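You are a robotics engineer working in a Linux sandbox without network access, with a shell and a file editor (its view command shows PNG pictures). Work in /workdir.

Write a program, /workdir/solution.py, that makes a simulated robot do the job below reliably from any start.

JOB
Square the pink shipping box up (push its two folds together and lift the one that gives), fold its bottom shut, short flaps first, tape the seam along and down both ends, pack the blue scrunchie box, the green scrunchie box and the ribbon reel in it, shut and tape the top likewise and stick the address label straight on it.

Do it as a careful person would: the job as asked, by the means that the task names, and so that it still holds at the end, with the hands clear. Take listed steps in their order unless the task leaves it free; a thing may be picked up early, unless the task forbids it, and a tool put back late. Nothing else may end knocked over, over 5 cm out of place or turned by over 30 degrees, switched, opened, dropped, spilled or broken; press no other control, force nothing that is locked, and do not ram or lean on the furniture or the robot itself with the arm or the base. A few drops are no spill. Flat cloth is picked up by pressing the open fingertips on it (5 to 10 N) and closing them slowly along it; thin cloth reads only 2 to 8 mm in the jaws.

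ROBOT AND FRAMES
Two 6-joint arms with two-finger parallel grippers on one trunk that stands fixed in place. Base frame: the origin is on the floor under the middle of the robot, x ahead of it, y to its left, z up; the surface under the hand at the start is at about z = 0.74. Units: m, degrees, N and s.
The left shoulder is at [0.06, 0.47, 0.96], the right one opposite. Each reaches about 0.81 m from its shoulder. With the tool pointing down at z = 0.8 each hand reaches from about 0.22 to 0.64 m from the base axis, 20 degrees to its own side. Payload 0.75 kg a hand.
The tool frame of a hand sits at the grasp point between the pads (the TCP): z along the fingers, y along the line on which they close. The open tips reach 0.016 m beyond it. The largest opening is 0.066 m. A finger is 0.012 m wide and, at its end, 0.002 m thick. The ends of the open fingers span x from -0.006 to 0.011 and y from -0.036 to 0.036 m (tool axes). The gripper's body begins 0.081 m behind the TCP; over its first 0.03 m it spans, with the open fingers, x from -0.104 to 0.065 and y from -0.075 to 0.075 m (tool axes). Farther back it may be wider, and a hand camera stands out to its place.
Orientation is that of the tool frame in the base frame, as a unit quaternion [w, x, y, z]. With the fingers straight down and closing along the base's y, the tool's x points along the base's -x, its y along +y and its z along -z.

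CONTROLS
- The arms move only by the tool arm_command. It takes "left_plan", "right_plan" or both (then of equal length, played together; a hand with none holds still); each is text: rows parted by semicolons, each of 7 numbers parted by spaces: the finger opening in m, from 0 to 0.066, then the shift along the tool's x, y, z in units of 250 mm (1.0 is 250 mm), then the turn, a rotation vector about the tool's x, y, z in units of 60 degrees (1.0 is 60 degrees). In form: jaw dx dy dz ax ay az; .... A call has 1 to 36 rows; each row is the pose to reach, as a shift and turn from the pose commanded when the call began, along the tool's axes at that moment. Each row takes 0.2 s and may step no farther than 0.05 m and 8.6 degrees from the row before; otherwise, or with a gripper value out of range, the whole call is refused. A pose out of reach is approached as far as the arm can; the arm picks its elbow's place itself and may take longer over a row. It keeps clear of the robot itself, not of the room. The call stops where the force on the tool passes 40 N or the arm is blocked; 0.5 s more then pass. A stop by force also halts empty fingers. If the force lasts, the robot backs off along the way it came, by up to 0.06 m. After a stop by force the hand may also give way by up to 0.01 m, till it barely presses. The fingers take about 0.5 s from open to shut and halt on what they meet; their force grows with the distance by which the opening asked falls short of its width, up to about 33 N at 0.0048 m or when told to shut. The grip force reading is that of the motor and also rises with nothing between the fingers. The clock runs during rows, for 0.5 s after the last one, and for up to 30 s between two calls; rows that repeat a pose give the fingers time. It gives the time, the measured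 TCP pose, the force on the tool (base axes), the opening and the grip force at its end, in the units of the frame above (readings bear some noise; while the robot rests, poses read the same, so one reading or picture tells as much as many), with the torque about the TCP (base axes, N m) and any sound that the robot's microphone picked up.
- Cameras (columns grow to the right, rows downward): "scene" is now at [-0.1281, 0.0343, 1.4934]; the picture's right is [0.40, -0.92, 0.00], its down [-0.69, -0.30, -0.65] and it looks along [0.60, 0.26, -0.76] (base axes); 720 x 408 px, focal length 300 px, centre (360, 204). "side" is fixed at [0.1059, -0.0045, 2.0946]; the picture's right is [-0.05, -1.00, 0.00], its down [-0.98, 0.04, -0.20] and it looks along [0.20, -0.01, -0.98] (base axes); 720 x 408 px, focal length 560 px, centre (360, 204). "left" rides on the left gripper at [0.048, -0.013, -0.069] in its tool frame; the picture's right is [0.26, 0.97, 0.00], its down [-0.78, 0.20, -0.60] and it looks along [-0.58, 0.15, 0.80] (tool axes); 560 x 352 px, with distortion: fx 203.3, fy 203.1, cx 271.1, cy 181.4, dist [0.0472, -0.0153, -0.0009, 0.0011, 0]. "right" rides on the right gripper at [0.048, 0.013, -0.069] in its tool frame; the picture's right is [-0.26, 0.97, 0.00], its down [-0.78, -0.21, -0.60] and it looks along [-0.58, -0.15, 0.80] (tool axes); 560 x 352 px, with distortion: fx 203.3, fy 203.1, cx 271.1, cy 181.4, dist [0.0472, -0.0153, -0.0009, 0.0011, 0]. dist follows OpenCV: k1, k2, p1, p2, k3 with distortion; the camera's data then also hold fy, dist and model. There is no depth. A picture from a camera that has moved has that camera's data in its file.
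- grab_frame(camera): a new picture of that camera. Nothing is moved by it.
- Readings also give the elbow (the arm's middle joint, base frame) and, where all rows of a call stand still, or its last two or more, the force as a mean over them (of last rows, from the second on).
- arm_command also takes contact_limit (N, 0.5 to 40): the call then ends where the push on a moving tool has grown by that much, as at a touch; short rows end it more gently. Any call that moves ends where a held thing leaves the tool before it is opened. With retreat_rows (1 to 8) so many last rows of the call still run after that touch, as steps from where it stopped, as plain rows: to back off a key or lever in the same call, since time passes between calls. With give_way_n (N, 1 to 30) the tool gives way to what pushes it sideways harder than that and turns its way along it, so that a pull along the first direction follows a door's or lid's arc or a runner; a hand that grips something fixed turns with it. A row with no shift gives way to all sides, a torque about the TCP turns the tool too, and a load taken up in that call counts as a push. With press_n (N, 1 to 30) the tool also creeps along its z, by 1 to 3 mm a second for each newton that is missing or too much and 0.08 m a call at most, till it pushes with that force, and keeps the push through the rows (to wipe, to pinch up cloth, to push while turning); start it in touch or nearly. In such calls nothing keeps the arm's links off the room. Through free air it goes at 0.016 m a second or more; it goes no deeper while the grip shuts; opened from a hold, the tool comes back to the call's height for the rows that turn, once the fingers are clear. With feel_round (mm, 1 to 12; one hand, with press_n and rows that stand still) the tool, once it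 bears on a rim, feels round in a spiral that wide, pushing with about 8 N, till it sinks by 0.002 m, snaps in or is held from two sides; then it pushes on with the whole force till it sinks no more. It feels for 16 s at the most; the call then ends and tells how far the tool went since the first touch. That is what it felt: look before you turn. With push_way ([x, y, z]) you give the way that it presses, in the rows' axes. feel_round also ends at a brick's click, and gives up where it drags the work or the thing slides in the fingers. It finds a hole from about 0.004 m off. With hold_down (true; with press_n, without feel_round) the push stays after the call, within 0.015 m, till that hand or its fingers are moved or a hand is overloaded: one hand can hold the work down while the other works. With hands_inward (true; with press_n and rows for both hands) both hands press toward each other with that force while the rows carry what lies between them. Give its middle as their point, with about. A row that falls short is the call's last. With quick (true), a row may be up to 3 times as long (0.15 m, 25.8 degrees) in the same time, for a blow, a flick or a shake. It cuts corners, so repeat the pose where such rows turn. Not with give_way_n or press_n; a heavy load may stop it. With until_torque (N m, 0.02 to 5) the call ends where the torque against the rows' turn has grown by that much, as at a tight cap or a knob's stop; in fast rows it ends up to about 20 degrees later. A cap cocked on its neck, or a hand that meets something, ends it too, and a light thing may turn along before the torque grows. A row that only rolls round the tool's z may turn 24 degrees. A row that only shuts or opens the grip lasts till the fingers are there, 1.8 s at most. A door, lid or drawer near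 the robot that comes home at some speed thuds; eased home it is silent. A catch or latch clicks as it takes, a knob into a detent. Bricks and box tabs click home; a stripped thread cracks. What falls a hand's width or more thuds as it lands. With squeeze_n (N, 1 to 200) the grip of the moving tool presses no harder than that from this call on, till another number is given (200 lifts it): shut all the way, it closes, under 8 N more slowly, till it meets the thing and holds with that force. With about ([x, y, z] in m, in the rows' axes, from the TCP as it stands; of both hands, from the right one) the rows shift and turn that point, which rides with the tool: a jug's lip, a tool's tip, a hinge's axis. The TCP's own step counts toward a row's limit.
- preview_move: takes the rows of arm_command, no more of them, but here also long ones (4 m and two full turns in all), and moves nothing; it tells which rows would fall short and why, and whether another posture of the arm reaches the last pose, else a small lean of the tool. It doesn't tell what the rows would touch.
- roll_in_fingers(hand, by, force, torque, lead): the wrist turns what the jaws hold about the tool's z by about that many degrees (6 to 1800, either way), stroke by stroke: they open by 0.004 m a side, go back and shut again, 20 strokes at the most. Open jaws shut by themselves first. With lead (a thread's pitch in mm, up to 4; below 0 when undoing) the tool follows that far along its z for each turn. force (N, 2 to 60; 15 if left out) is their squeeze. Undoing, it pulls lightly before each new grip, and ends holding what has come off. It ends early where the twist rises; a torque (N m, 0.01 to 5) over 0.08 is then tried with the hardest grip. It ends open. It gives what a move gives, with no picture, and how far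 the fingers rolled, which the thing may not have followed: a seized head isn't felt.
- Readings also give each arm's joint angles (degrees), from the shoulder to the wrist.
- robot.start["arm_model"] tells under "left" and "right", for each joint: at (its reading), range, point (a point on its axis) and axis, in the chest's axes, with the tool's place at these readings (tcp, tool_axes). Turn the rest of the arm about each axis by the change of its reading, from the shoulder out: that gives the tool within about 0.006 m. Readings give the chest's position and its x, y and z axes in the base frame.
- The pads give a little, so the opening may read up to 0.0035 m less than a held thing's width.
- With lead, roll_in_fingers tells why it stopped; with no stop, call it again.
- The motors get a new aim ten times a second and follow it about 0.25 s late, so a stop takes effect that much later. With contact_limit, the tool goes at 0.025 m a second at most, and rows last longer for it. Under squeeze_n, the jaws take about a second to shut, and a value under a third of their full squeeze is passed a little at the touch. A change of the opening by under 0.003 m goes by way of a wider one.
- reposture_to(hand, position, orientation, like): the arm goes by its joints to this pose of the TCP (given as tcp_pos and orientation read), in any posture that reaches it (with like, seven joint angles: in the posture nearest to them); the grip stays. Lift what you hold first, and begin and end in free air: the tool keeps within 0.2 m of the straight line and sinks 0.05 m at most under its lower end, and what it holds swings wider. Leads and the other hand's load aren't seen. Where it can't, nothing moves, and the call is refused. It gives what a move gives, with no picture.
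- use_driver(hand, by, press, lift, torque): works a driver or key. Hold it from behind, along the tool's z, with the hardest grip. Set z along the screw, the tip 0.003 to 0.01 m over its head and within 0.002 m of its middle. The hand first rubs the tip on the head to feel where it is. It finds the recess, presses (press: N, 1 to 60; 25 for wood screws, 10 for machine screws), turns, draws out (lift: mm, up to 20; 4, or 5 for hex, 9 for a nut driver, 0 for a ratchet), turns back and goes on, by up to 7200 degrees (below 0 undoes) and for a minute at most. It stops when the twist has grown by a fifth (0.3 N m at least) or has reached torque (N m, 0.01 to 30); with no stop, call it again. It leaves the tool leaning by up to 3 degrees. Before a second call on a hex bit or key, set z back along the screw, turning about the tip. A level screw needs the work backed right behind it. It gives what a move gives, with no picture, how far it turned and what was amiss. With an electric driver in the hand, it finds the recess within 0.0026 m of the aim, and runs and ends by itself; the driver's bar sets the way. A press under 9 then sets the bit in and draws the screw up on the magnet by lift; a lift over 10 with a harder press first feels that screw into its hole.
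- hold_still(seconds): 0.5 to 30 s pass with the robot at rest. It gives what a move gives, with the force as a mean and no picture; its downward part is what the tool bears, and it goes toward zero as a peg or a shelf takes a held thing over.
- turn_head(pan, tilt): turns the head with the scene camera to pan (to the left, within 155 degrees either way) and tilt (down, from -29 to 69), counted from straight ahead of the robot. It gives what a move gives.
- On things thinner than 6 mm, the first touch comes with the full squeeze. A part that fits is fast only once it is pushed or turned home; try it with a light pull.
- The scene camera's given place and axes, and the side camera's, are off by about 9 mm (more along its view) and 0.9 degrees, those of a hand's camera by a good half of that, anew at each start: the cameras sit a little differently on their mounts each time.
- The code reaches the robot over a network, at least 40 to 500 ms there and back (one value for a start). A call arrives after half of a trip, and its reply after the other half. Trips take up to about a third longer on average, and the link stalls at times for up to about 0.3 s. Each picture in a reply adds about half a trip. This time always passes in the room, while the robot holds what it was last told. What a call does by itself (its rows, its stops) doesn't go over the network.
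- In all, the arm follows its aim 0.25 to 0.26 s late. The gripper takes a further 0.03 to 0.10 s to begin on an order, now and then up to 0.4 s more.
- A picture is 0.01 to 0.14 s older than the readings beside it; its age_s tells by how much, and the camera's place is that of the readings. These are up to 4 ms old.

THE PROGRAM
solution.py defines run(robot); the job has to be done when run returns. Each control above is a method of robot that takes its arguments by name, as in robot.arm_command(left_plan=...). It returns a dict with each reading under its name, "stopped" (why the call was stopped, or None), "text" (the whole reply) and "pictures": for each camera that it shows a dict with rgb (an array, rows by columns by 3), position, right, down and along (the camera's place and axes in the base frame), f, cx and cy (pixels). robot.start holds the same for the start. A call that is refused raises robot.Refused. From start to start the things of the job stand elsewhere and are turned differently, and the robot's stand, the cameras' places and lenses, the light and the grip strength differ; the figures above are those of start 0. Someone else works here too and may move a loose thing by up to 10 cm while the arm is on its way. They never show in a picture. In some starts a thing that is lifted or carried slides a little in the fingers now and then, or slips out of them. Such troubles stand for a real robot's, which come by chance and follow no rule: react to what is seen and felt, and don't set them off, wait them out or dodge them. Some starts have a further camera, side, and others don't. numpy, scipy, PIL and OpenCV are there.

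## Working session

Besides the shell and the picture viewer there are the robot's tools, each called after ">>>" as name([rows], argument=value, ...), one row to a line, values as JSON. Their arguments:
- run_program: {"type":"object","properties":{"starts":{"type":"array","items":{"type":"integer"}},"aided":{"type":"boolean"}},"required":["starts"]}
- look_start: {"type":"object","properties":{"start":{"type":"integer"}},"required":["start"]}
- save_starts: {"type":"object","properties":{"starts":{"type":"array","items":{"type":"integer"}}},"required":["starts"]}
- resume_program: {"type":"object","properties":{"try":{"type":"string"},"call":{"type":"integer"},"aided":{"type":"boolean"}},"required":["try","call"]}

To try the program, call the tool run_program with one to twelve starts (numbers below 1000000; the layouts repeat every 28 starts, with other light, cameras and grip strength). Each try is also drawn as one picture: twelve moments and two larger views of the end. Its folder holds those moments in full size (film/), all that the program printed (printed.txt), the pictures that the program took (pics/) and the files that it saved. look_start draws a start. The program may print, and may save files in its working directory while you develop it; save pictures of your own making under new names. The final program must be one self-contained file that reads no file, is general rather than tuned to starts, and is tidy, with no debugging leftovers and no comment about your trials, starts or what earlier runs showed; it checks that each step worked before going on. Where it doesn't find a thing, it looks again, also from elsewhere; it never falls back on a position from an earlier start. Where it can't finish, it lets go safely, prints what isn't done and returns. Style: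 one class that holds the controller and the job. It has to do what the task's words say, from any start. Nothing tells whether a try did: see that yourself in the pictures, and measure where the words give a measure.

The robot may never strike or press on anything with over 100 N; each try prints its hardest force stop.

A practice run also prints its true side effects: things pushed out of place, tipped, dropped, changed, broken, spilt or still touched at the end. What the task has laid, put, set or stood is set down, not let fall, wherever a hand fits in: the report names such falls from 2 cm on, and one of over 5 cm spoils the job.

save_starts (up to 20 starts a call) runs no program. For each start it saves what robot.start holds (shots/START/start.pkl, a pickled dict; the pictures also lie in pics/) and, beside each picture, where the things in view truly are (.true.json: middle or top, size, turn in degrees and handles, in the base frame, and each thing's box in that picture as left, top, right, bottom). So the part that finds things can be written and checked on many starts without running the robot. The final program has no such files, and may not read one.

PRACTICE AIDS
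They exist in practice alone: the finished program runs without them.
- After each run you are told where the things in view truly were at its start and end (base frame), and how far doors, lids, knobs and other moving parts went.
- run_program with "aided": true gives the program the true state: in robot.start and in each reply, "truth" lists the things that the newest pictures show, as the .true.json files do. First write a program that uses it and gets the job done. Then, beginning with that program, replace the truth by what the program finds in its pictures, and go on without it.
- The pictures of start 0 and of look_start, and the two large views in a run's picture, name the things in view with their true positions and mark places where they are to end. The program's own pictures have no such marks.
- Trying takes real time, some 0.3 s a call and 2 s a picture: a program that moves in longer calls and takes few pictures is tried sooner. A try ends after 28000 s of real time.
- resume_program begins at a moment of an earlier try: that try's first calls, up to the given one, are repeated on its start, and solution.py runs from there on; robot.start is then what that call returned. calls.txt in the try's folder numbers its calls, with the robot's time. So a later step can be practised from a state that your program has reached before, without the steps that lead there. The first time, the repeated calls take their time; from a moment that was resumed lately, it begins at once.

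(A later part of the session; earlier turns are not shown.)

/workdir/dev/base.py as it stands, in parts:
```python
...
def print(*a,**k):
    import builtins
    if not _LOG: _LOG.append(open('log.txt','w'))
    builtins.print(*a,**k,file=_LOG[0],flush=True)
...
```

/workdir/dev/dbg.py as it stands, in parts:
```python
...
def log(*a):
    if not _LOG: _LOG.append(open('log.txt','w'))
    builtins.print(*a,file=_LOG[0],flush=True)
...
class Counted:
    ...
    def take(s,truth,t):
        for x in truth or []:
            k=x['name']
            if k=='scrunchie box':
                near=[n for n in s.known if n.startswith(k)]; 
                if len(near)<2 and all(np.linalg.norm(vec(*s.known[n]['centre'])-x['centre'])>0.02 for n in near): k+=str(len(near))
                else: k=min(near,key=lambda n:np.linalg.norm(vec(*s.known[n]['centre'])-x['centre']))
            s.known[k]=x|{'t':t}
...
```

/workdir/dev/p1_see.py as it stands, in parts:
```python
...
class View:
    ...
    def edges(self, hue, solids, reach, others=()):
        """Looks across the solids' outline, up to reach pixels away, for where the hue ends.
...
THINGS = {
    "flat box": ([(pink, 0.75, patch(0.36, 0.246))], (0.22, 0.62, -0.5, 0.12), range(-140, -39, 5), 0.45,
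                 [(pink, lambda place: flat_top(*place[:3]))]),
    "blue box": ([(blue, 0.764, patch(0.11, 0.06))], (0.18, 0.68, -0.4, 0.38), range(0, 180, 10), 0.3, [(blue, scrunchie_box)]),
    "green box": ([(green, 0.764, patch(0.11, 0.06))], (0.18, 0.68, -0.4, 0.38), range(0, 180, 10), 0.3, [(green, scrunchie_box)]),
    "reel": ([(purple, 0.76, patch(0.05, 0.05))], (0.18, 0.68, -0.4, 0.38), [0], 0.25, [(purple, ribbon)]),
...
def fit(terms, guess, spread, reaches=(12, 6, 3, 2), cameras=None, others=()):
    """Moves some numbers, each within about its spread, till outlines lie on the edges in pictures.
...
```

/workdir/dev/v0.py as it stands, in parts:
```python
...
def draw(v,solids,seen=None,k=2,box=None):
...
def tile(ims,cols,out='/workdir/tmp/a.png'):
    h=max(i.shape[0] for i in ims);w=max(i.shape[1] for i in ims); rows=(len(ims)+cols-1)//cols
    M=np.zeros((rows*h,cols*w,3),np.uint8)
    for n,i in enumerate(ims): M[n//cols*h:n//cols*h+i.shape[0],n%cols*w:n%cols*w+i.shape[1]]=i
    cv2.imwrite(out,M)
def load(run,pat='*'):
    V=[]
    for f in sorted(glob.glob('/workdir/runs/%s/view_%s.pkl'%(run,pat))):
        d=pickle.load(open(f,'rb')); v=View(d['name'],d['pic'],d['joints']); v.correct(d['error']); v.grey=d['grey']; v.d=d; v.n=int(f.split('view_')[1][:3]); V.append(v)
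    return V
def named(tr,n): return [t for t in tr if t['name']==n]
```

View /workdir/tmp/a.png

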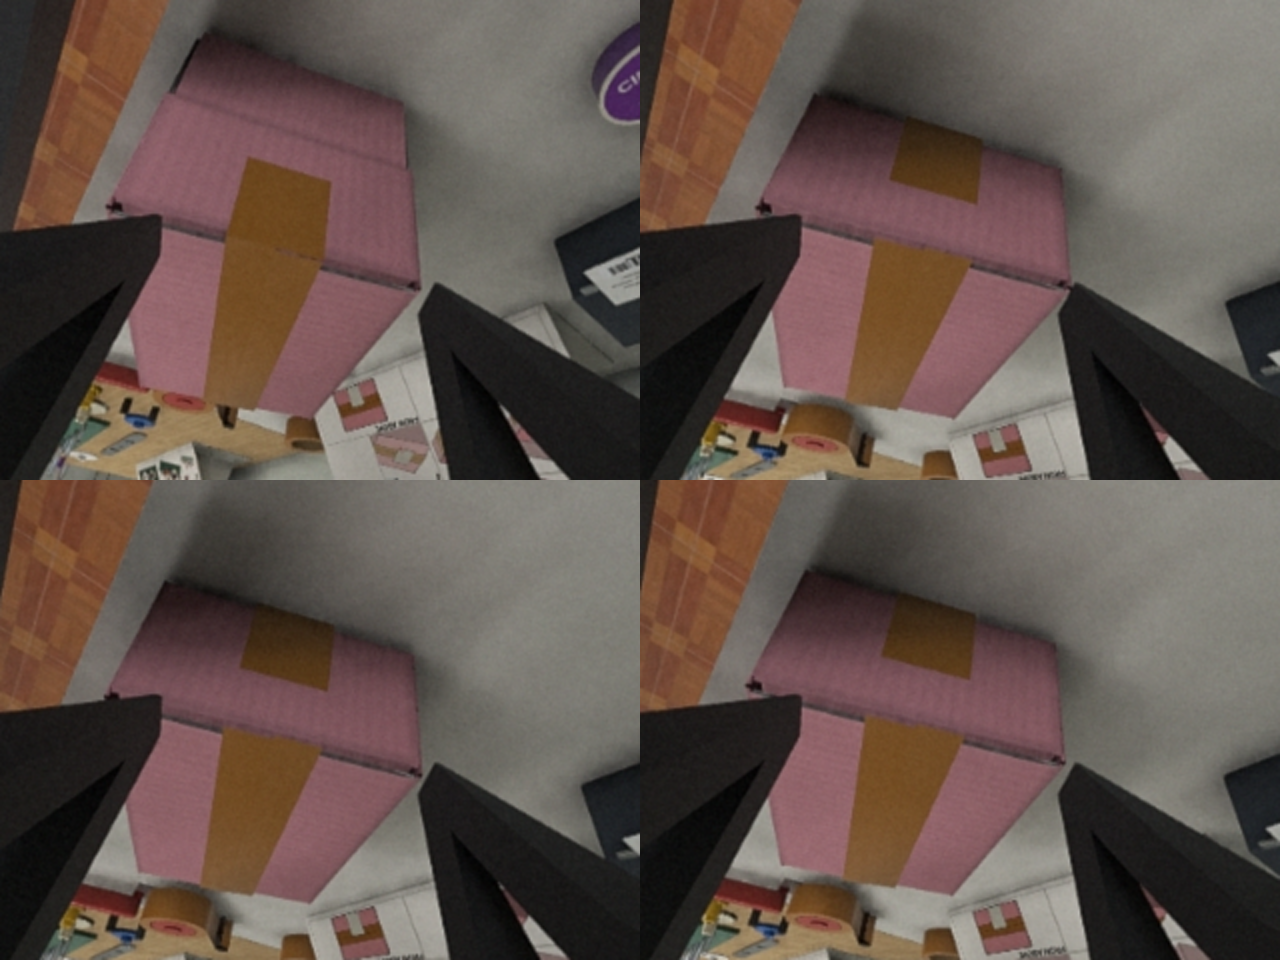

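```bash
cd /workdir; cd runs; for d in 084_* 085_*; do grep -a -B1 -A3 "at \[-1[23][0-9] -1[0-9]\] true .* lean [56][0-9]/6[01] .* w2[12]\.[0-9] *r*$" $d/log.txt >/dev/null; done
```

```text
(no output)
```

```bash
cd /workdir/dev; cat > w16.py <<'E'
import re,glob,sys
for d in sorted(sum((glob.glob('../runs/%s_start*'%r) for r in sys.argv[1:]),[])):
    T=open(d+'/log.txt',errors='ignore').read()
    for m in re.finditer(r'gun slip.*gf(\d+)\n(?:.*\n){0,2}?== (t\dx*) call.*\n((?:.*\n)*?)(?:   tape (.*)|FAILED.*)',T):
        R=re.findall(r'#\d+ L\[.*?\] at \[(.*?)\] true \[(.*?)\] lean (\d+)/(\d+) tilt (\d+) box (\S+) w(\S+) *(.*)',m[3])
        k=[i for i,r in enumerate(R) if int(r[3])>50]
        if not k: continue
        print(d[8:].replace('_start',':'),m[2],'gf'+m[1],' | '.join('[%s] %s %s'%(r[1],r[2],r[7].replace('snap','S').replace(' ','').replace(',','')) for r in R[k[0]-1:k[0]+3]),'n%d'%len(k),(m[4] or '')[34:40])
E
python3 w16.py 084 085
```

```text
085:1 t0 gf33 [-153 -5 3] 18 rrrr | [-133 -11 -15] 60  | [-121 -4 -27] 54 r | [-120 -6 -58] 60 r n3 11111 
085:1 t1 gf33 [-153 -8 3] 19 rrrr | [-133 -11 -17] 60  | [-120 -5 -25] 56 r | [-120 -11 -54] 61 rSr n3 11111 
085:198 t0 gf21 [-148 -2 -7] 20 rrrrr | [-123 -1 -22] 61  | [-122 1 -29] 57 r | [-124 8 -59] 63 r n3 11111 
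085:198 t1 gf20 [-119 1 5] 28 rrrrr | [-122 -5 -21] 61  | [-123 1 -28] 57 r | [-124 4 -58] 64 rSr n3 
085:205 t0 gf29 [-144 2 4] 21 rrrr | [-130 -8 -13] 61  | [-119 -2 -26] 56 r | [-119 -4 -62] 60 r n3 11111 
085:205 t1 gf29 [-141 1 1] 20 rrrrr | [-122 3 -12] 62  | [-120 4 -16] 60 r | [-120 7 -41] 66 r n3 11111 
085:208 t0 gf32 [-147 -3 -1] 20 rrrr | [-131 -2 -19] 61  | [-119 -0 -29] 56 r | [-120 -1 -60] 61 r n3 11111 
085:212 t0 gf33 [-150 6 0] 19 rrrr | [-131 2 -17] 60  | [-121 9 -30] 54 r | [-122 4 -66] 59 r n3 11111 
085:212 t1 gf33 [-146 4 -2] 19 rrrr | [-126 7 -15] 61  | [-122 9 -21] 59 r | [-121 13 -43] 66 rr n3 11111 
085:214 t0 gf33 [-152 2 0] 19 rrrr | [-133 5 -22] 60  | [-122 6 -27] 56 r | [-122 4 -61] 60 r n3 11111 
085:214 t1 gf33 [-150 2 1] 19 rrrr | [-130 3 -17] 61  | [-121 1 -25] 57 r | [-122 3 -57] 60 rSr n3 11111 
085:215 t0 gf34 [-152 -2 0] 18 rrrr | [-133 -8 -21] 60  | [-119 1 -28] 56 r | [-119 -1 -60] 60 r n3 11111 
085:215 t1 gf33 [-152 1 2] 19 rrrr | [-132 3 -16] 60  | [-121 6 -27] 55 r | [-121 4 -56] 61 rSr n3 11111 
085:216 t0 gf27 [-149 4 -6] 20 rrrrr | [-128 4 -22] 61  | [-120 8 -37] 54 r | [-121 4 -70] 58 r n3 11111 
085:216 t1 gf27 [-151 -1 0] 20 rrrr | [-132 2 -18] 61  n1 
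085:223 t0 gf20 [-157 -6 -1] 19 rrrr | [-140 -8 -23] 60  | [-123 -0 -27] 55  | [-122 -4 -59] 61  n10 11111 
085:223 t1 gf21 [-152 -7 1] 19 rrrr | [-136 -8 -21] 59  | [-122 -2 -35] 54  | [-122 -7 -64] 58  n6 00000 
085:223 t1x gf21 [-154 -4 1] 18 rrrr | [-136 -6 -20] 59  | [-122 -0 -30] 54  | [-123 -4 -66] 58  n10 00000 
085:223 t1xx gf21 [-159 -5 -2] 17 rrrr | [-136 -6 -21] 59  | [-120 -3 -34] 55  | [-122 -4 -64] 59  n10 00000 
085:7 t0 gf21 [-147 -4 -9] 20 rrrrr | [-124 -7 -21] 61  | [-122 -3 -28] 59 r | [-122 8 -58] 65 r n3 11111 
085:7 t1 gf21 [-146 -3 -7] 20 rrrrr | [-120 -3 -19] 62  | [-122 -2 -27] 59 r | [-122 3 -52] 65 r n3 11111 
```

```bash
cd /workdir/dev; cat w8.py; cat v0.py | head -50; sed -n 1,135p p1_see.py
```

```text
from v0 import *
import re
ims=[]
for k in (1,8,13):
    L=open('../runs/083_start%d/log.txt'%k).read()
    for m in list(re.finditer(r'FAILED #(\d+) t\d+ the (.*) is no longer',L))[:1]:
        n,name=int(m[1]),m[2]; v=load('083_start%d'%k,'%03d_*'%n)[0]; p=v.d['things'][name]
        hue,shape=THINGS[name][4][0]
        x,sd,ag=fit([(v,hue,shape)],p,(0.01,0.01,6),(16,8,4,2)); print(k,n,name,p,x,sd*1e3,ag)
        ims.append(draw(v,shape(x),v.edges(hue,shape(x),2),k=1))
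tile(ims,3)
import sys,pickle,glob,json,time; sys.path.insert(0,'/workdir')
exec(open('/workdir/dev/p0_head.py').read()); exec(open('/workdir/dev/p1_see.py').read())
np.set_printoptions(precision=2,suppress=True,linewidth=170)
def draw(v,solids,seen=None,k=2,box=None):
    im=cv2.resize(np.clip(v.rgb[...,::-1],0,255).astype(np.uint8),None,fx=k,fy=k,interpolation=cv2.INTER_CUBIC)
    P=lambda p:(int(round((p[0]+.5)*k-.5)),int(round((p[1]+.5)*k-.5)))
    if solids:
        for p in v.outline(solids)[1]: cv2.circle(im,P(p),1,(255,255,0),-1)
    if seen is not None:
        for p in seen[1]: cv2.circle(im,P(p),1,(0,0,255),-1)
    if box: im=im[int(box[1]*k):int(box[3]*k),int(box[0]*k):int(box[2]*k)]
    return im
def tile(ims,cols,out='/workdir/tmp/a.png'):
    h=max(i.shape[0] for i in ims);w=max(i.shape[1] for i in ims); rows=(len(ims)+cols-1)//cols
    M=np.zeros((rows*h,cols*w,3),np.uint8)
    for n,i in enumerate(ims): M[n//cols*h:n//cols*h+i.shape[0],n%cols*w:n%cols*w+i.shape[1]]=i
    cv2.imwrite(out,M)
def load(run,pat='*'):
    V=[]
    for f in sorted(glob.glob('/workdir/runs/%s/view_%s.pkl'%(run,pat))):
        d=pickle.load(open(f,'rb')); v=View(d['name'],d['pic'],d['joints']); v.correct(d['error']); v.grey=d['grey']; v.d=d; v.n=int(f.split('view_')[1][:3]); V.append(v)
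    return V
def named(tr,n): return [t for t in tr if t['name']==n]
# ---------------------------------------------------------------------- shapes

LONG, SHORT, CARD, FLAP = 0.21, 0.15, 0.0035, 0.075
CORNERS = np.array([[i, j, k] for i in (0, 1) for j in (0, 1) for k in (0, 1)], float)


def block(origin, *edges):
    return origin + CORNERS @ np.array(edges)


def brick(x, y, yaw, length, width, height, foot=TABLE):
    u, v = length * heading(yaw), width * heading(yaw + 90)
    return block(vec(x, y, foot) - u / 2 - v / 2, u, v, height * UP)


def drum(x, y, radius, height, foot=TABLE):
    ring = np.array([vec(x, y, foot) + radius * heading(angle) for angle in range(0, 360, 15)])
    return np.vstack([ring, ring + height * UP])


def carton(front, e, inward, skew, bottom=(0, 0, 0, 0), top=(0, 0, 0, 0)):
    """The plates of the box. front is the middle of the front wall's inner face, e runs along that wall,
    skew is the angle between the walls; the flaps' angles go front, right, back, left."""
    axis = -np.cross(e, inward)
    side = SHORT * (cos(skew) * e + sin(skew) * inward)
    corners = [front - LONG / 2 * e, front + LONG / 2 * e, front + LONG / 2 * e + side, front - LONG / 2 * e + side]
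    plates = []
    for k, start in enumerate(corners):
        run = corners[(k + 1) % 4] - start
        along = unit(run)
        out = np.cross(axis, along)
        half = 0.0445 if k % 2 else 0.048
        plates.append(block(start - half * axis, run, 2 * half * axis, CARD * out))
        for way, angle in ((-axis, bottom[k]), (axis, top[k])):
            plates.append(block(start + half * way + 0.003 * along, run - 0.006 * along,
                                FLAP * (cos(angle) * way - sin(angle) * out), CARD * (sin(angle) * way + cos(angle) * out)))
    return plates


def flat_top(x, y, yaw):
    """The upper layer of the flat box whose middle lies here: the lower one is too dark to count."""
    e, n = heading(yaw), heading(yaw + 90)
    left, crease, right = (vec(x, y, z) + s * e for s, z in ((-0.18, 0.7458), (-0.03, 0.7522), (0.18, 0.7522)))
    return [block(a + inset * e - half * n, b - a - 2 * inset * e, 2 * half * n, -0.002 * UP)
            for a, b, wall, flaps in ((left, crease, 0.0445, 0.1208), (crease, right, 0.048, 0.123))
            for inset, half in ((0, wall), (0.0035, flaps))]


def lying_carton(place):
    """The opened box on its front wall, whose middle, yaw and skew are given."""
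    return carton(vec(*place[:2], TABLE + CARD), heading(place[2]), UP, place[3])


def standing_carton(place, upright, flaps):
    """The box with this middle, yaw and skew, upright on its shut bottom or upside down on its open top;
    flaps are the angles of the upper ones: near, right, far and left."""
    e, n = heading(place[2]), heading(place[2] + 90)
    inward = -n if upright else n
    front = vec(*place[:2], 0.7905 if upright else 0.863) - SHORT / 2 * (cos(place[3]) * e + sin(place[3]) * inward)
    if upright:
        return carton(front, e, inward, place[3], (90,) * 4, flaps[[2, 1, 0, 3]])
    return carton(front, e, inward, place[3], flaps)


def footprint(name, place):
    """Upright blocks (see gap_to) that enclose a thing."""
    parts = {"flat box": [(0, 0, 0.36, 0.246, 0.753)], "reel": [(0, 0, 0.052, 0.052, 0.767)],
             "label": [(0.052, 0, 0.118, 0.12, 0.816), (0, 0, 0.06, 0.076, 0.817)],
             "gun": [(0.035, 0.008, 0.104, 0.104, 0.798), (-0.089, -0.017, 0.13, 0.026, 0.783), (0.12, -0.03, 0.07, 0.06, 0.798)]}
    return [(*(place[:2] + (rz(place[2]) @ vec(u, v, 0))[:2]), place[2], length, width, top)
            for u, v, length, width, top in parts.get(name, [(0, 0, 0.105, 0.052, 0.774)])]


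def item_rim(name, place):
    """Points round an item's foot."""
    _, _, yaw, length, width, _ = footprint(name, place)[0]
    rim = np.array([(u * length, v * width, 0) for u, v in product((-0.5, -0.25, 0, 0.25, 0.5), (-0.5, 0, 0.5))])
    return vec(*place[:2], 0.745) + rim @ rz(yaw).T


def beside_work(points):
    """How far points keep to the left of where the box is worked on."""
    return np.min(points[:, 1] - np.interp(points[:, 0], (0.25, 0.29, 0.4, 0.46, 0.53, 0.55), (0.038, 0.056, 0.056, -0.005, -0.005, -0.3)))


def fingertips(p, R):
    """The ends of the open fingers of a tool in this pose."""
    return [p + np.array([(x, side * (0.0325 + y), 0.016 - d) for d in (0, 0.028)
                          for x in (-0.0013 - 0.2 * d, 0.0085 + 0.24 * d) for y in (0, 0.0017 + 0.34 * d)]) @ R.T
            for side in (-1, 1)]


def scrunchie_box(place):
    return [brick(*place[:3], 0.105, 0.052, 0.034)]


def ribbon(place):
    return [drum(*place[:2], 0.0245, 0.025, TABLE + 0.002)]


def label(place):
    return [brick(*place[:3], 0.06, 0.076, 0.0003, 0.8157)]


def bent_label(middle, yaw, near, far):
    """A label that is creased a third of its length from the near edge; both parts rise by the angles given."""
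    ahead, aside = heading(yaw), 0.076 * heading(yaw + 90)
    return [block(middle - 0.01 * ahead - aside / 2, aside, length * (cos(angle) * way + sin(angle) * UP), 0.0003 * UP)
            for length, way, angle in ((0.02, -ahead, near), (0.04, ahead, far))]


def gun_handle(place):
    x, y, _ = vec(*place[:2], 0) - 0.089 * heading(place[2]) - 0.017 * heading(place[2] + 90)
    return [brick(x, y, place[2], 0.128, 0.021, 0.023, 0.7575)]


def gun_roll(place):
    x, y, _ = vec(*place[:2], 0) + 0.035 * heading(place[2]) + 0.008 * heading(place[2] + 90)
    return [drum(x, y, 0.0535, 0.048, 0.745)]


def gun_tape(place):
    """The roll, and the tape from there round the roller."""
    nose = np.vstack([drum(*ROLLER[:2], 0.012, 0.048, 0.745)[::2], drum(0.06, -0.05, 0.0005, 0.048, 0.745)[::12]])
    return [*gun_roll(place), vec(*place[:2], 0) + nose @ rz(place[2]).T]


# ---------------------------------------------------------------------- pictures


def ramp(x, low, high):
    return np.clip((x - low) / (high - low), 0, 1)


def pink(r, b, light):
```

```bash
cd /workdir/dev; sed -n 135,400p p1_see.py; grep -a "confirm\|FAILED\|remove" ../runs/085_start208/log.txt ../runs/085_start1/log.txt | cut -c1-170
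```

```text
def pink(r, b, light):
    return ramp(r, 0.17, 0.3) * ramp(r, 0.95, 0.8) * ramp(b, -0.17, -0.07) * ramp(b, 0.45, 0.33) * ramp(light, 0.1, 0.2)


def blue(r, b, light):
    return ramp(r, -0.3, -0.55) * ramp(b, -0.05, 0.08) * ramp(light, 0.08, 0.16)


def green(r, b, light):
    return ramp(r + b, -0.25, -0.42) * ramp(r, -0.04, -0.12) * ramp(b, -0.08, -0.17) * ramp(light, 0.12, 0.22)


def purple(r, b, light):
    return ramp(b, 0.2, 0.4) * ramp(r, 0.05, 0.2) * ramp(b - r, -0.05, 0.08) * ramp(light, 0.1, 0.18)


def red(r, b, light):
    return ramp(r, 0.7, 0.95) * ramp(b, -0.45, -0.3) * ramp(b, 0.45, 0.3) * ramp(light, 0.06, 0.12)


def amber(r, b, light):
    return ramp(r, 0.15, 0.3) * ramp(b, -0.35, -0.6) * ramp(light, 0.08, 0.16)


def white(r, b, light):
    return ramp(light, 0.55, 0.8) * ramp(np.hypot(r, b), 0.25, 0.15)


def dark(r, b, light):
    return ramp(light, 0.5, 0.35) * ramp(r, 0.25, 0.1)


class View:
    """A picture with its camera; colours are counted against that of the table."""

    def __init__(self, name, picture, joints=None):
        self.name, self.joints = name, joints
        self.rgb = cv2.GaussianBlur(picture["rgb"].astype(np.float32), (0, 0), 0.6)
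        self.given = vec(*picture["position"]), np.column_stack([picture[k] for k in ("right", "down", "along")])
        self.position, self.axes = self.given
        self.focal = vec(picture["f"], picture.get("fy", picture["f"]))
        self.centre = vec(picture["cx"], picture["cy"]) - 0.5
        self.dist = picture.get("dist", np.zeros(5))
        self.grey = np.full(3, 160.0)

    def correct(self, error):
        """Sets the camera's true place: error holds a hand's joint offsets, then the mount's shift (mm) and turn."""
        position, axes = self.given
        if self.joints is None:
            self.position, self.axes = position + axes @ error[:3] / 1000, axes @ turned(error[3:])
            return
        p, R = forward(self.name, self.joints)
        true_p, true_R = forward(self.name, self.joints + error[:6])
        self.position = true_p + true_R @ (R.T @ (position - p) + error[6:9] / 1000)
        self.axes = true_R @ turned(error[9:]) @ R.T @ axes

    def bend(self, x, y):
        k1, k2, p1, p2, k3 = self.dist
        r2 = np.minimum(x * x + y * y, 3.5)
        return 1 + r2 * (k1 + r2 * (k2 + r2 * k3)), 2 * p1 * x * y + p2 * (r2 + 2 * x * x), p1 * (r2 + 2 * y * y) + 2 * p2 * x * y

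    def project(self, points):
        x, y, z = np.moveaxis((points - self.position) @ self.axes, -1, 0)
        x, y = x / np.maximum(z, 1e-4), y / np.maximum(z, 1e-4)
        scale, dx, dy = self.bend(x, y)
        return self.centre + self.focal * np.stack([x * scale + dx, y * scale + dy], -1)

    def rays(self, pixels):
        x0, y0 = x, y = np.moveaxis((pixels - self.centre) / self.focal, -1, 0)
        for _ in range(6):
            scale, dx, dy = self.bend(x, y)
            x, y = (x0 - dx) / scale, (y0 - dy) / scale
        return unit(np.stack([x, y, np.ones_like(x)], -1) @ self.axes.T)

    def shows(self, pixels, margin=1):
        return np.all((pixels >= margin) & (pixels <= vec(*self.rgb.shape[1::-1]) - 1 - margin), axis=-1)

    def colours(self, pixels):
        """Colours at these pixels; black beyond the picture."""
        at = np.moveaxis(pixels, -1, 0)[::-1]
        found = np.stack([map_coordinates(self.rgb[..., k], at, order=1, mode="nearest") for k in range(3)], -1)
        return found * self.shows(pixels)[..., None] / self.grey

    def share(self, hue, points):
        """How much each of these points of the room looks like the hue, 0 to 1."""
        return like(hue, self.colours(self.project(points)))

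    def search(self, layers, region, yaws):
        """The place and yaw within region (x from, x to, y from, y to) where a pattern fits best, and how well.
        Each layer is a hue, a height, and a function that weighs the places along and across the pattern."""
        step, half = 0.004, 55
        xs, ys = (np.arange(low - half * step, high + half * step, step) for low, high in (region[:2], region[2:]))
        grid = np.stack(np.meshgrid(xs, ys, 0, indexing="ij"), -1)[:, :, 0]
        shares = [self.share(hue, grid + level * UP).astype(np.float32) for hue, level, _ in layers]
        around = step * np.stack(np.meshgrid(*[np.arange(-half, half + 1)] * 2, 0, indexing="ij"), -1)[:, :, 0]
        best = (-1.0, None)
        for yaw in yaws:
            score = 0
            for share, (_, _, pattern) in zip(shares, layers):
                weights = pattern(around @ heading(yaw), around @ heading(yaw + 90))
                score = score + cv2.filter2D(share, -1, weights.astype(np.float32))[half:-half, half:-half]
            i, j = np.unravel_index(np.argmax(score), score.shape)
            if score[i, j] > best[0]:
                best = float(score[i, j]), vec(xs[i + half], ys[j + half], yaw)
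        return best[1], best[0] / len(layers)

    def table_edges(self):
        """The x of the table's near edge, or of where the robot hides it, and the y of its left edge."""
        xs, ys = np.arange(0.16, 0.47, 0.004), np.arange(0.08, 0.42, 0.004)
        colours = self.colours(self.project(np.stack(np.meshgrid(xs, ys, TABLE, indexing="ij"), -1)[:, :, 0]))
        bare = like(lambda r, b, light: (np.hypot(r, b) < 0.13) & (light > 0.42), colours)
        left = ys[np.flatnonzero(bare.mean(0) > 0.15).max(initial=0)]
        return xs[np.argmax(bare[:, ys <= left].mean(1) > 0.2)], left

    def table_grey(self):
        """The colour of the bare table in this picture."""
        spots = np.stack(np.meshgrid(np.arange(0.26, 0.6, 0.008), np.arange(-0.5, 0.3, 0.008), TABLE), -1).reshape(-1, 3)
        found = self.colours(self.project(spots)) * self.grey + 4
        found = found[found.min(1) > 0.6 * np.percentile(found.min(1), 95)]
        tints = np.log(found[:, [0, 2]] / found[:, 1:2])
        middle = np.zeros(2)
        for radius in (0.22, 0.15, 0.1, 0.06):
            near = np.linalg.norm(tints - middle, axis=1) < radius
            middle = np.median(tints[near], axis=0) if near.any() else middle
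        return found[near] - 4

    def outline(self, solids, others=(), spacing=3.0, clear=3.5):
        """Points on the outline of convex solids against the background, each as two corners' numbers and the
        fraction between them, with its pixel and the outward direction there; others may stand in the way."""
        cones, samples, first = [], [], 0
        for number, solid in enumerate([*solids, *others]):
            rays = solid - self.position
            frame = tool(unit(rays).sum(0), x=self.axes[:, 0] + 0.37 * self.axes[:, 1])
            local = rays @ frame
            hull = cv2.convexHull((1e3 * local[:, :2] / np.maximum(local[:, 2:], 1e-4)).astype(np.float32), returnPoints=False)[:, 0]
            a, b = hull, np.roll(hull, -1)
            walls = unit(np.cross(rays[a], rays[b]))
            cones.append(walls * np.sign(walls @ frame[:, 2])[:, None])
            if number < len(solids):
                counts = np.rint(np.linalg.norm(unit(rays[a]) - unit(rays[b]), axis=1) * self.focal[0] / spacing + 0.3)
                samples += [(first + i, first + j, (k + 0.5) / count, *wall)
                            for i, j, count, wall in zip(a, b, counts.astype(int), cones[-1]) for k in range(count)]
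                first += len(solid)
        samples = np.array(samples).reshape(-1, 6)
        points = on_edges(solids, samples)
        pixels = self.project(points)
        corners = np.vstack(solids)
        run = self.project(points + 1e-4 * unit(corners[samples[:, 1].astype(int)] - corners[samples[:, 0].astype(int)])) - pixels
        outward = unit(run[:, ::-1] * (1, -1) + 1e-12)
        outward *= np.sign(((self.project(points - 1e-4 * samples[:, 3:]) - pixels) * outward).sum(1))[:, None]

        def covered(step, which):
            rays = self.rays(pixels + step * outward)
            return np.any([np.all(rays @ walls.T > 0, axis=1) for walls in which], axis=0)

        free = self.shows(pixels, 5) & (unit(points - self.position) @ self.axes[:, 2] > 0.5)
        free &= ~covered(0.15, cones) & ~covered(clear, cones) & covered(-2.5, cones[:len(solids)])
        return samples[free, :3], pixels[free], outward[free]

    def edges(self, hue, solids, reach, others=()):
        """Looks across the solids' outline, up to reach pixels away, for where the hue ends.
        Gives the outline's points for which it is found, the pixels there, the directions, and how many lay open to view."""
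        samples, pixels, outward = self.outline(solids, others)
        steps = np.arange(-reach - 4, reach + 4.1, 0.5)
        lines = pixels[:, None] + steps[:, None] * outward[:, None]
        colours = self.colours(lines)
        shares = like(hue, colours)
        count = len(steps) - 16
        inner = sum(shares[:, k:k + count] for k in range(2, 7)) / 5
        outer = sum(shares[:, k:k + count] for k in range(10, 15)) / 5
        score = inner - outer + 0.2 * (shares[:, 7:7 + count] - shares[:, 9:9 + count])
        best = np.argmax(score - 0.15 * np.abs(steps[8:-8]) / reach, axis=1)
        rows = np.arange(len(best))
        window = colours[rows[:, None], best[:, None] + np.arange(17)]
        inside, outside = window[:, :4].mean(1), window[:, -4:].mean(1)
        good = (inner - outer)[rows, best] > 0.6
        good &= self.shows(lines[rows, best + 16]) & ((hue is white) | (outside.mean(1) > 0.4))
        across = inside - outside if hue in (white, dark) else np.cross(np.cross(outside, inside), outside)
        mix = ((window - outside[:, None]) * across[:, None]).sum(2) / (((inside - outside) * across).sum(1)[:, None] + 1e-9)
        shift = 0.5 * (np.clip(mix[:, 3:14], -0.2, 1.2).sum(1) - 5.5)
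        found = pixels + (steps[best + 8] + shift)[:, None] * outward
        middle = len(steps) // 2
        hidden = colours[:, middle - 8:middle + 9].mean(2).min(1) < 0.3
        tried = len(good) if hue in (white, dark) else max((good | ~hidden).sum(), 0.25 * len(good))
        return samples[good], found[good], outward[good], tried


def like(hue, colours):
    c = colours + 0.025
    return hue(np.log(c[..., 0] / c[..., 1]), np.log(c[..., 2] / c[..., 1]), colours.mean(-1))


def patch(length, width, ahead=0.0, aside=0.0, inner=1.0, outer=-1.0):
    """A pattern for View.search: a rectangle, and a border of 0.02 m round it."""
    def weights(u, v):
        beyond = np.maximum(np.abs(u - ahead) - length / 2, np.abs(v - aside) - width / 2)
        inside, border = beyond < 0, (beyond > 0.003) & (beyond < 0.023)
        return inner * inside / inside.sum() + outer * border / border.sum()
    return weights


ITEMS = ("blue box", "green box", "reel")
PACKING = (30, 0.023)  # a hand's lean on an item, and how far off the middle it holds it
HOLDS = (PACKING, (15, 0.012), (0, 0), (44, 0.023), (30, 0.04))
FLAT_PLACE = np.array([0.395, -0.18, -79.0])  # the best place to open the box
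STANDING_PLACE = np.array([0.38, -0.13, -75.0])
SQUARE_PLACE = np.array([0.355, -0.105, -58.0])
TAPING_PLACE = np.array([0.355, -0.168, -66.0])
PACKING_PLACE = np.array([0.335, -0.075, -90.0])
END = LONG / 2 + CARD  # from the box's middle to the outside of an end wall
GUN_GRIP = np.array([-0.045, -0.017, 0.766])  # the TCP's place on a gun that lies at the origin
GUN_PITCH = 55  # how steeply the fingers point down there
ROLLER = np.array([0.141, -0.051, 0.769])  # the middle of its roller
PUSH = 9  # how hard the roller is to press (N)
PINCH = (0.014, 0.0127)  # how far before and beside its middle the fingertips hold the label
# For each thing: how to search for it (layers, region, yaws, least score) and the parts to fit.
THINGS = {
    "flat box": ([(pink, 0.75, patch(0.36, 0.246))], (0.22, 0.62, -0.5, 0.12), range(-140, -39, 5), 0.45,
                 [(pink, lambda place: flat_top(*place[:3]))]),
    "blue box": ([(blue, 0.764, patch(0.11, 0.06))], (0.18, 0.68, -0.4, 0.38), range(0, 180, 10), 0.3, [(blue, scrunchie_box)]),
    "green box": ([(green, 0.764, patch(0.11, 0.06))], (0.18, 0.68, -0.4, 0.38), range(0, 180, 10), 0.3, [(green, scrunchie_box)]),
    "reel": ([(purple, 0.76, patch(0.05, 0.05))], (0.18, 0.68, -0.4, 0.38), [0], 0.25, [(purple, ribbon)]),
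    "gun": ([(red, 0.775, patch(0.13, 0.026, -0.089, -0.017)), (red, 0.795, patch(0.055, 0.055, 0.035, 0.008)),
             (amber, 0.793, patch(0.06, 0.06, 0.035, 0.008, -0.5, 1))], (0.26, 0.66, -0.76, -0.2), range(-180, 180, 5), 0.3,
            [(red, gun_handle), (amber, gun_roll)]),
    "label": ([(white, 0.816, patch(0.06, 0.076)), (dark, 0.816, patch(0.06, 0.076, 0, 0, 0, 1)),
               (dark, 0.815, patch(0.05, 0.1, 0.07, 0, 1, 0))], (0.3, 0.7, -0.1, 0.33), range(-50, 55, 5), 0.45, [(white, label)]),
}


def on_edges(solids, samples):
    corners = np.vstack(solids)
    a, b = corners[samples[:, 0].astype(int)], corners[samples[:, 1].astype(int)]
    return a + samples[:, 2:3] * (b - a)


def fit(terms, guess, spread, reaches=(12, 6, 3, 2), cameras=None, others=()):
    """Moves some numbers, each within about its spread, till outlines lie on the edges in pictures.
    Each term is a view, a hue and a function that makes solids of the numbers; cameras, if given, sets the views'
    cameras from them. Gives the numbers, their uncertainty, and for each term the share of its outline that agrees."""
    guess, spread = np.asarray(guess, float), np.asarray(spread, float)
    x = np.zeros(len(guess))

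    def solids(x):
        if cameras:
            cameras(guess + x * spread)
        made = {shape: shape(guess + x * spread) for shape in {term[2] for term in terms}}
        return [made[term[2]] for term in terms]

    def misses(x):
        return [((term[0].project(on_edges(shape, samples)) - found) * outward).sum(1)
                for term, shape, (samples, found, outward, _) in zip(terms, solids(x), seen)]

    for reach in reaches:
        seen = [view.edges(hue, shape, reach, others) for (view, hue, _), shape in zip(terms, solids(x))]
        for step in range(4):
            miss = np.concatenate(misses(x))
            if step % 2 == 0:
                slope = np.column_stack([(np.concatenate(misses(x + 1e-3 * d)) - miss) / 1e-3 for d in np.eye(len(x))])
            weight = 0.25 / (max(0.6, reach / (2 + step))**2 + miss**2)
            normal = slope.T @ (slope * weight[:, None]) + np.eye(len(x))
            x = x - np.linalg.solve(normal, slope.T @ (weight * miss) + x)
    agree = np.array([(np.abs(miss) < 1.3).sum() / max(edges[3], 8) for miss, edges in zip(misses(x), seen)])
    return guess + x * spread, spread * np.sqrt(np.diag(np.linalg.inv(normal))), agree


../runs/085_start208/log.txt:remove reel [0.522 -0.098 0.000] right ((30, 0.023), 0) [0.252 0.013 0.000] t94
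../runs/085_start208/log.txt:remove reel [0.252 0.013 0.000] left ((15, 0.012), 7) [0.318 0.090 0.000] t127
../runs/085_start208/log.txt:confirm blue box False
../runs/085_start208/log.txt:FAILED #187 t490 the blue box is no longer where it was take_item:1125 < pack:1737
../runs/085_start208/log.txt:confirm blue box False
../runs/085_start208/log.txt:FAILED #197 t512 the blue box is no longer where it was take_item:1125 < pack:1737
../runs/085_start208/log.txt:confirm blue box False
../runs/085_start208/log.txt:FAILED #207 t534 the blue box is no longer where it was take_item:1125 < pack:1737
../runs/085_start1/log.txt:remove blue box [0.402 0.027 99.764] left ((30, 0.023), 0) [0.285 0.204 0.000] t82
../runs/085_start1/log.txt:remove green box [0.279 0.007 45.260] left ((30, 0.023), 0) [0.384 0.171 90.000] t108
../runs/085_start1/log.txt:confirm blue box False
../runs/085_start1/log.txt:FAILED #194 t456 the blue box is no longer where it was take_item:1125 < pack:1737
```

```bash
cd /workdir/dev; cat > w8.py <<'E'
from v0 import *
import re
ims=[]
for k in (208,1):
    L=open('../runs/085_start%d/log.txt'%k).read()
    for m in list(re.finditer(r'FAILED #(\d+) t\d+ the (.*) is no longer',L))[:1]:
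        n,name=int(m[1]),m[2]; v=load('085_start%d'%k,'%03d_*'%n)[0]; p=v.d['things'][name]
        hue,shape=THINGS[name][4][0]
        x,sd,ag=fit([(v,hue,shape)],p,(0.01,0.01,6),(16,8,4,2)); print(k,n,name,p*[1e3,1e3,1],x*[1e3,1e3,1],sd*[1e3,1e3,1],ag,[(t['centre'],t['yaw']) for t in named(v.d['truth'],'scrunchie box')])
        ims.append(draw(v,shape(x),v.edges(hue,shape(x),2),k=1))
tile(ims,2)
E
python3 w8.py
```

```text
208 187 blue box [240.01 110.41  90.41] [242.82 110.44  90.8 ] [ 0.34 10.    5.25] [0.07] [([0.247, 0.112, 0.757], -87.0), ([0.331, 0.188, 0.757], 89.0)]
1 194 blue box [289.88 205.48   0.27] [289.82 202.8   -1.25] [10.    0.94  2.18] [0.36] [([0.283, 0.206, 0.757], -2.0), ([0.383, 0.175, 0.757], 88.0)]
```

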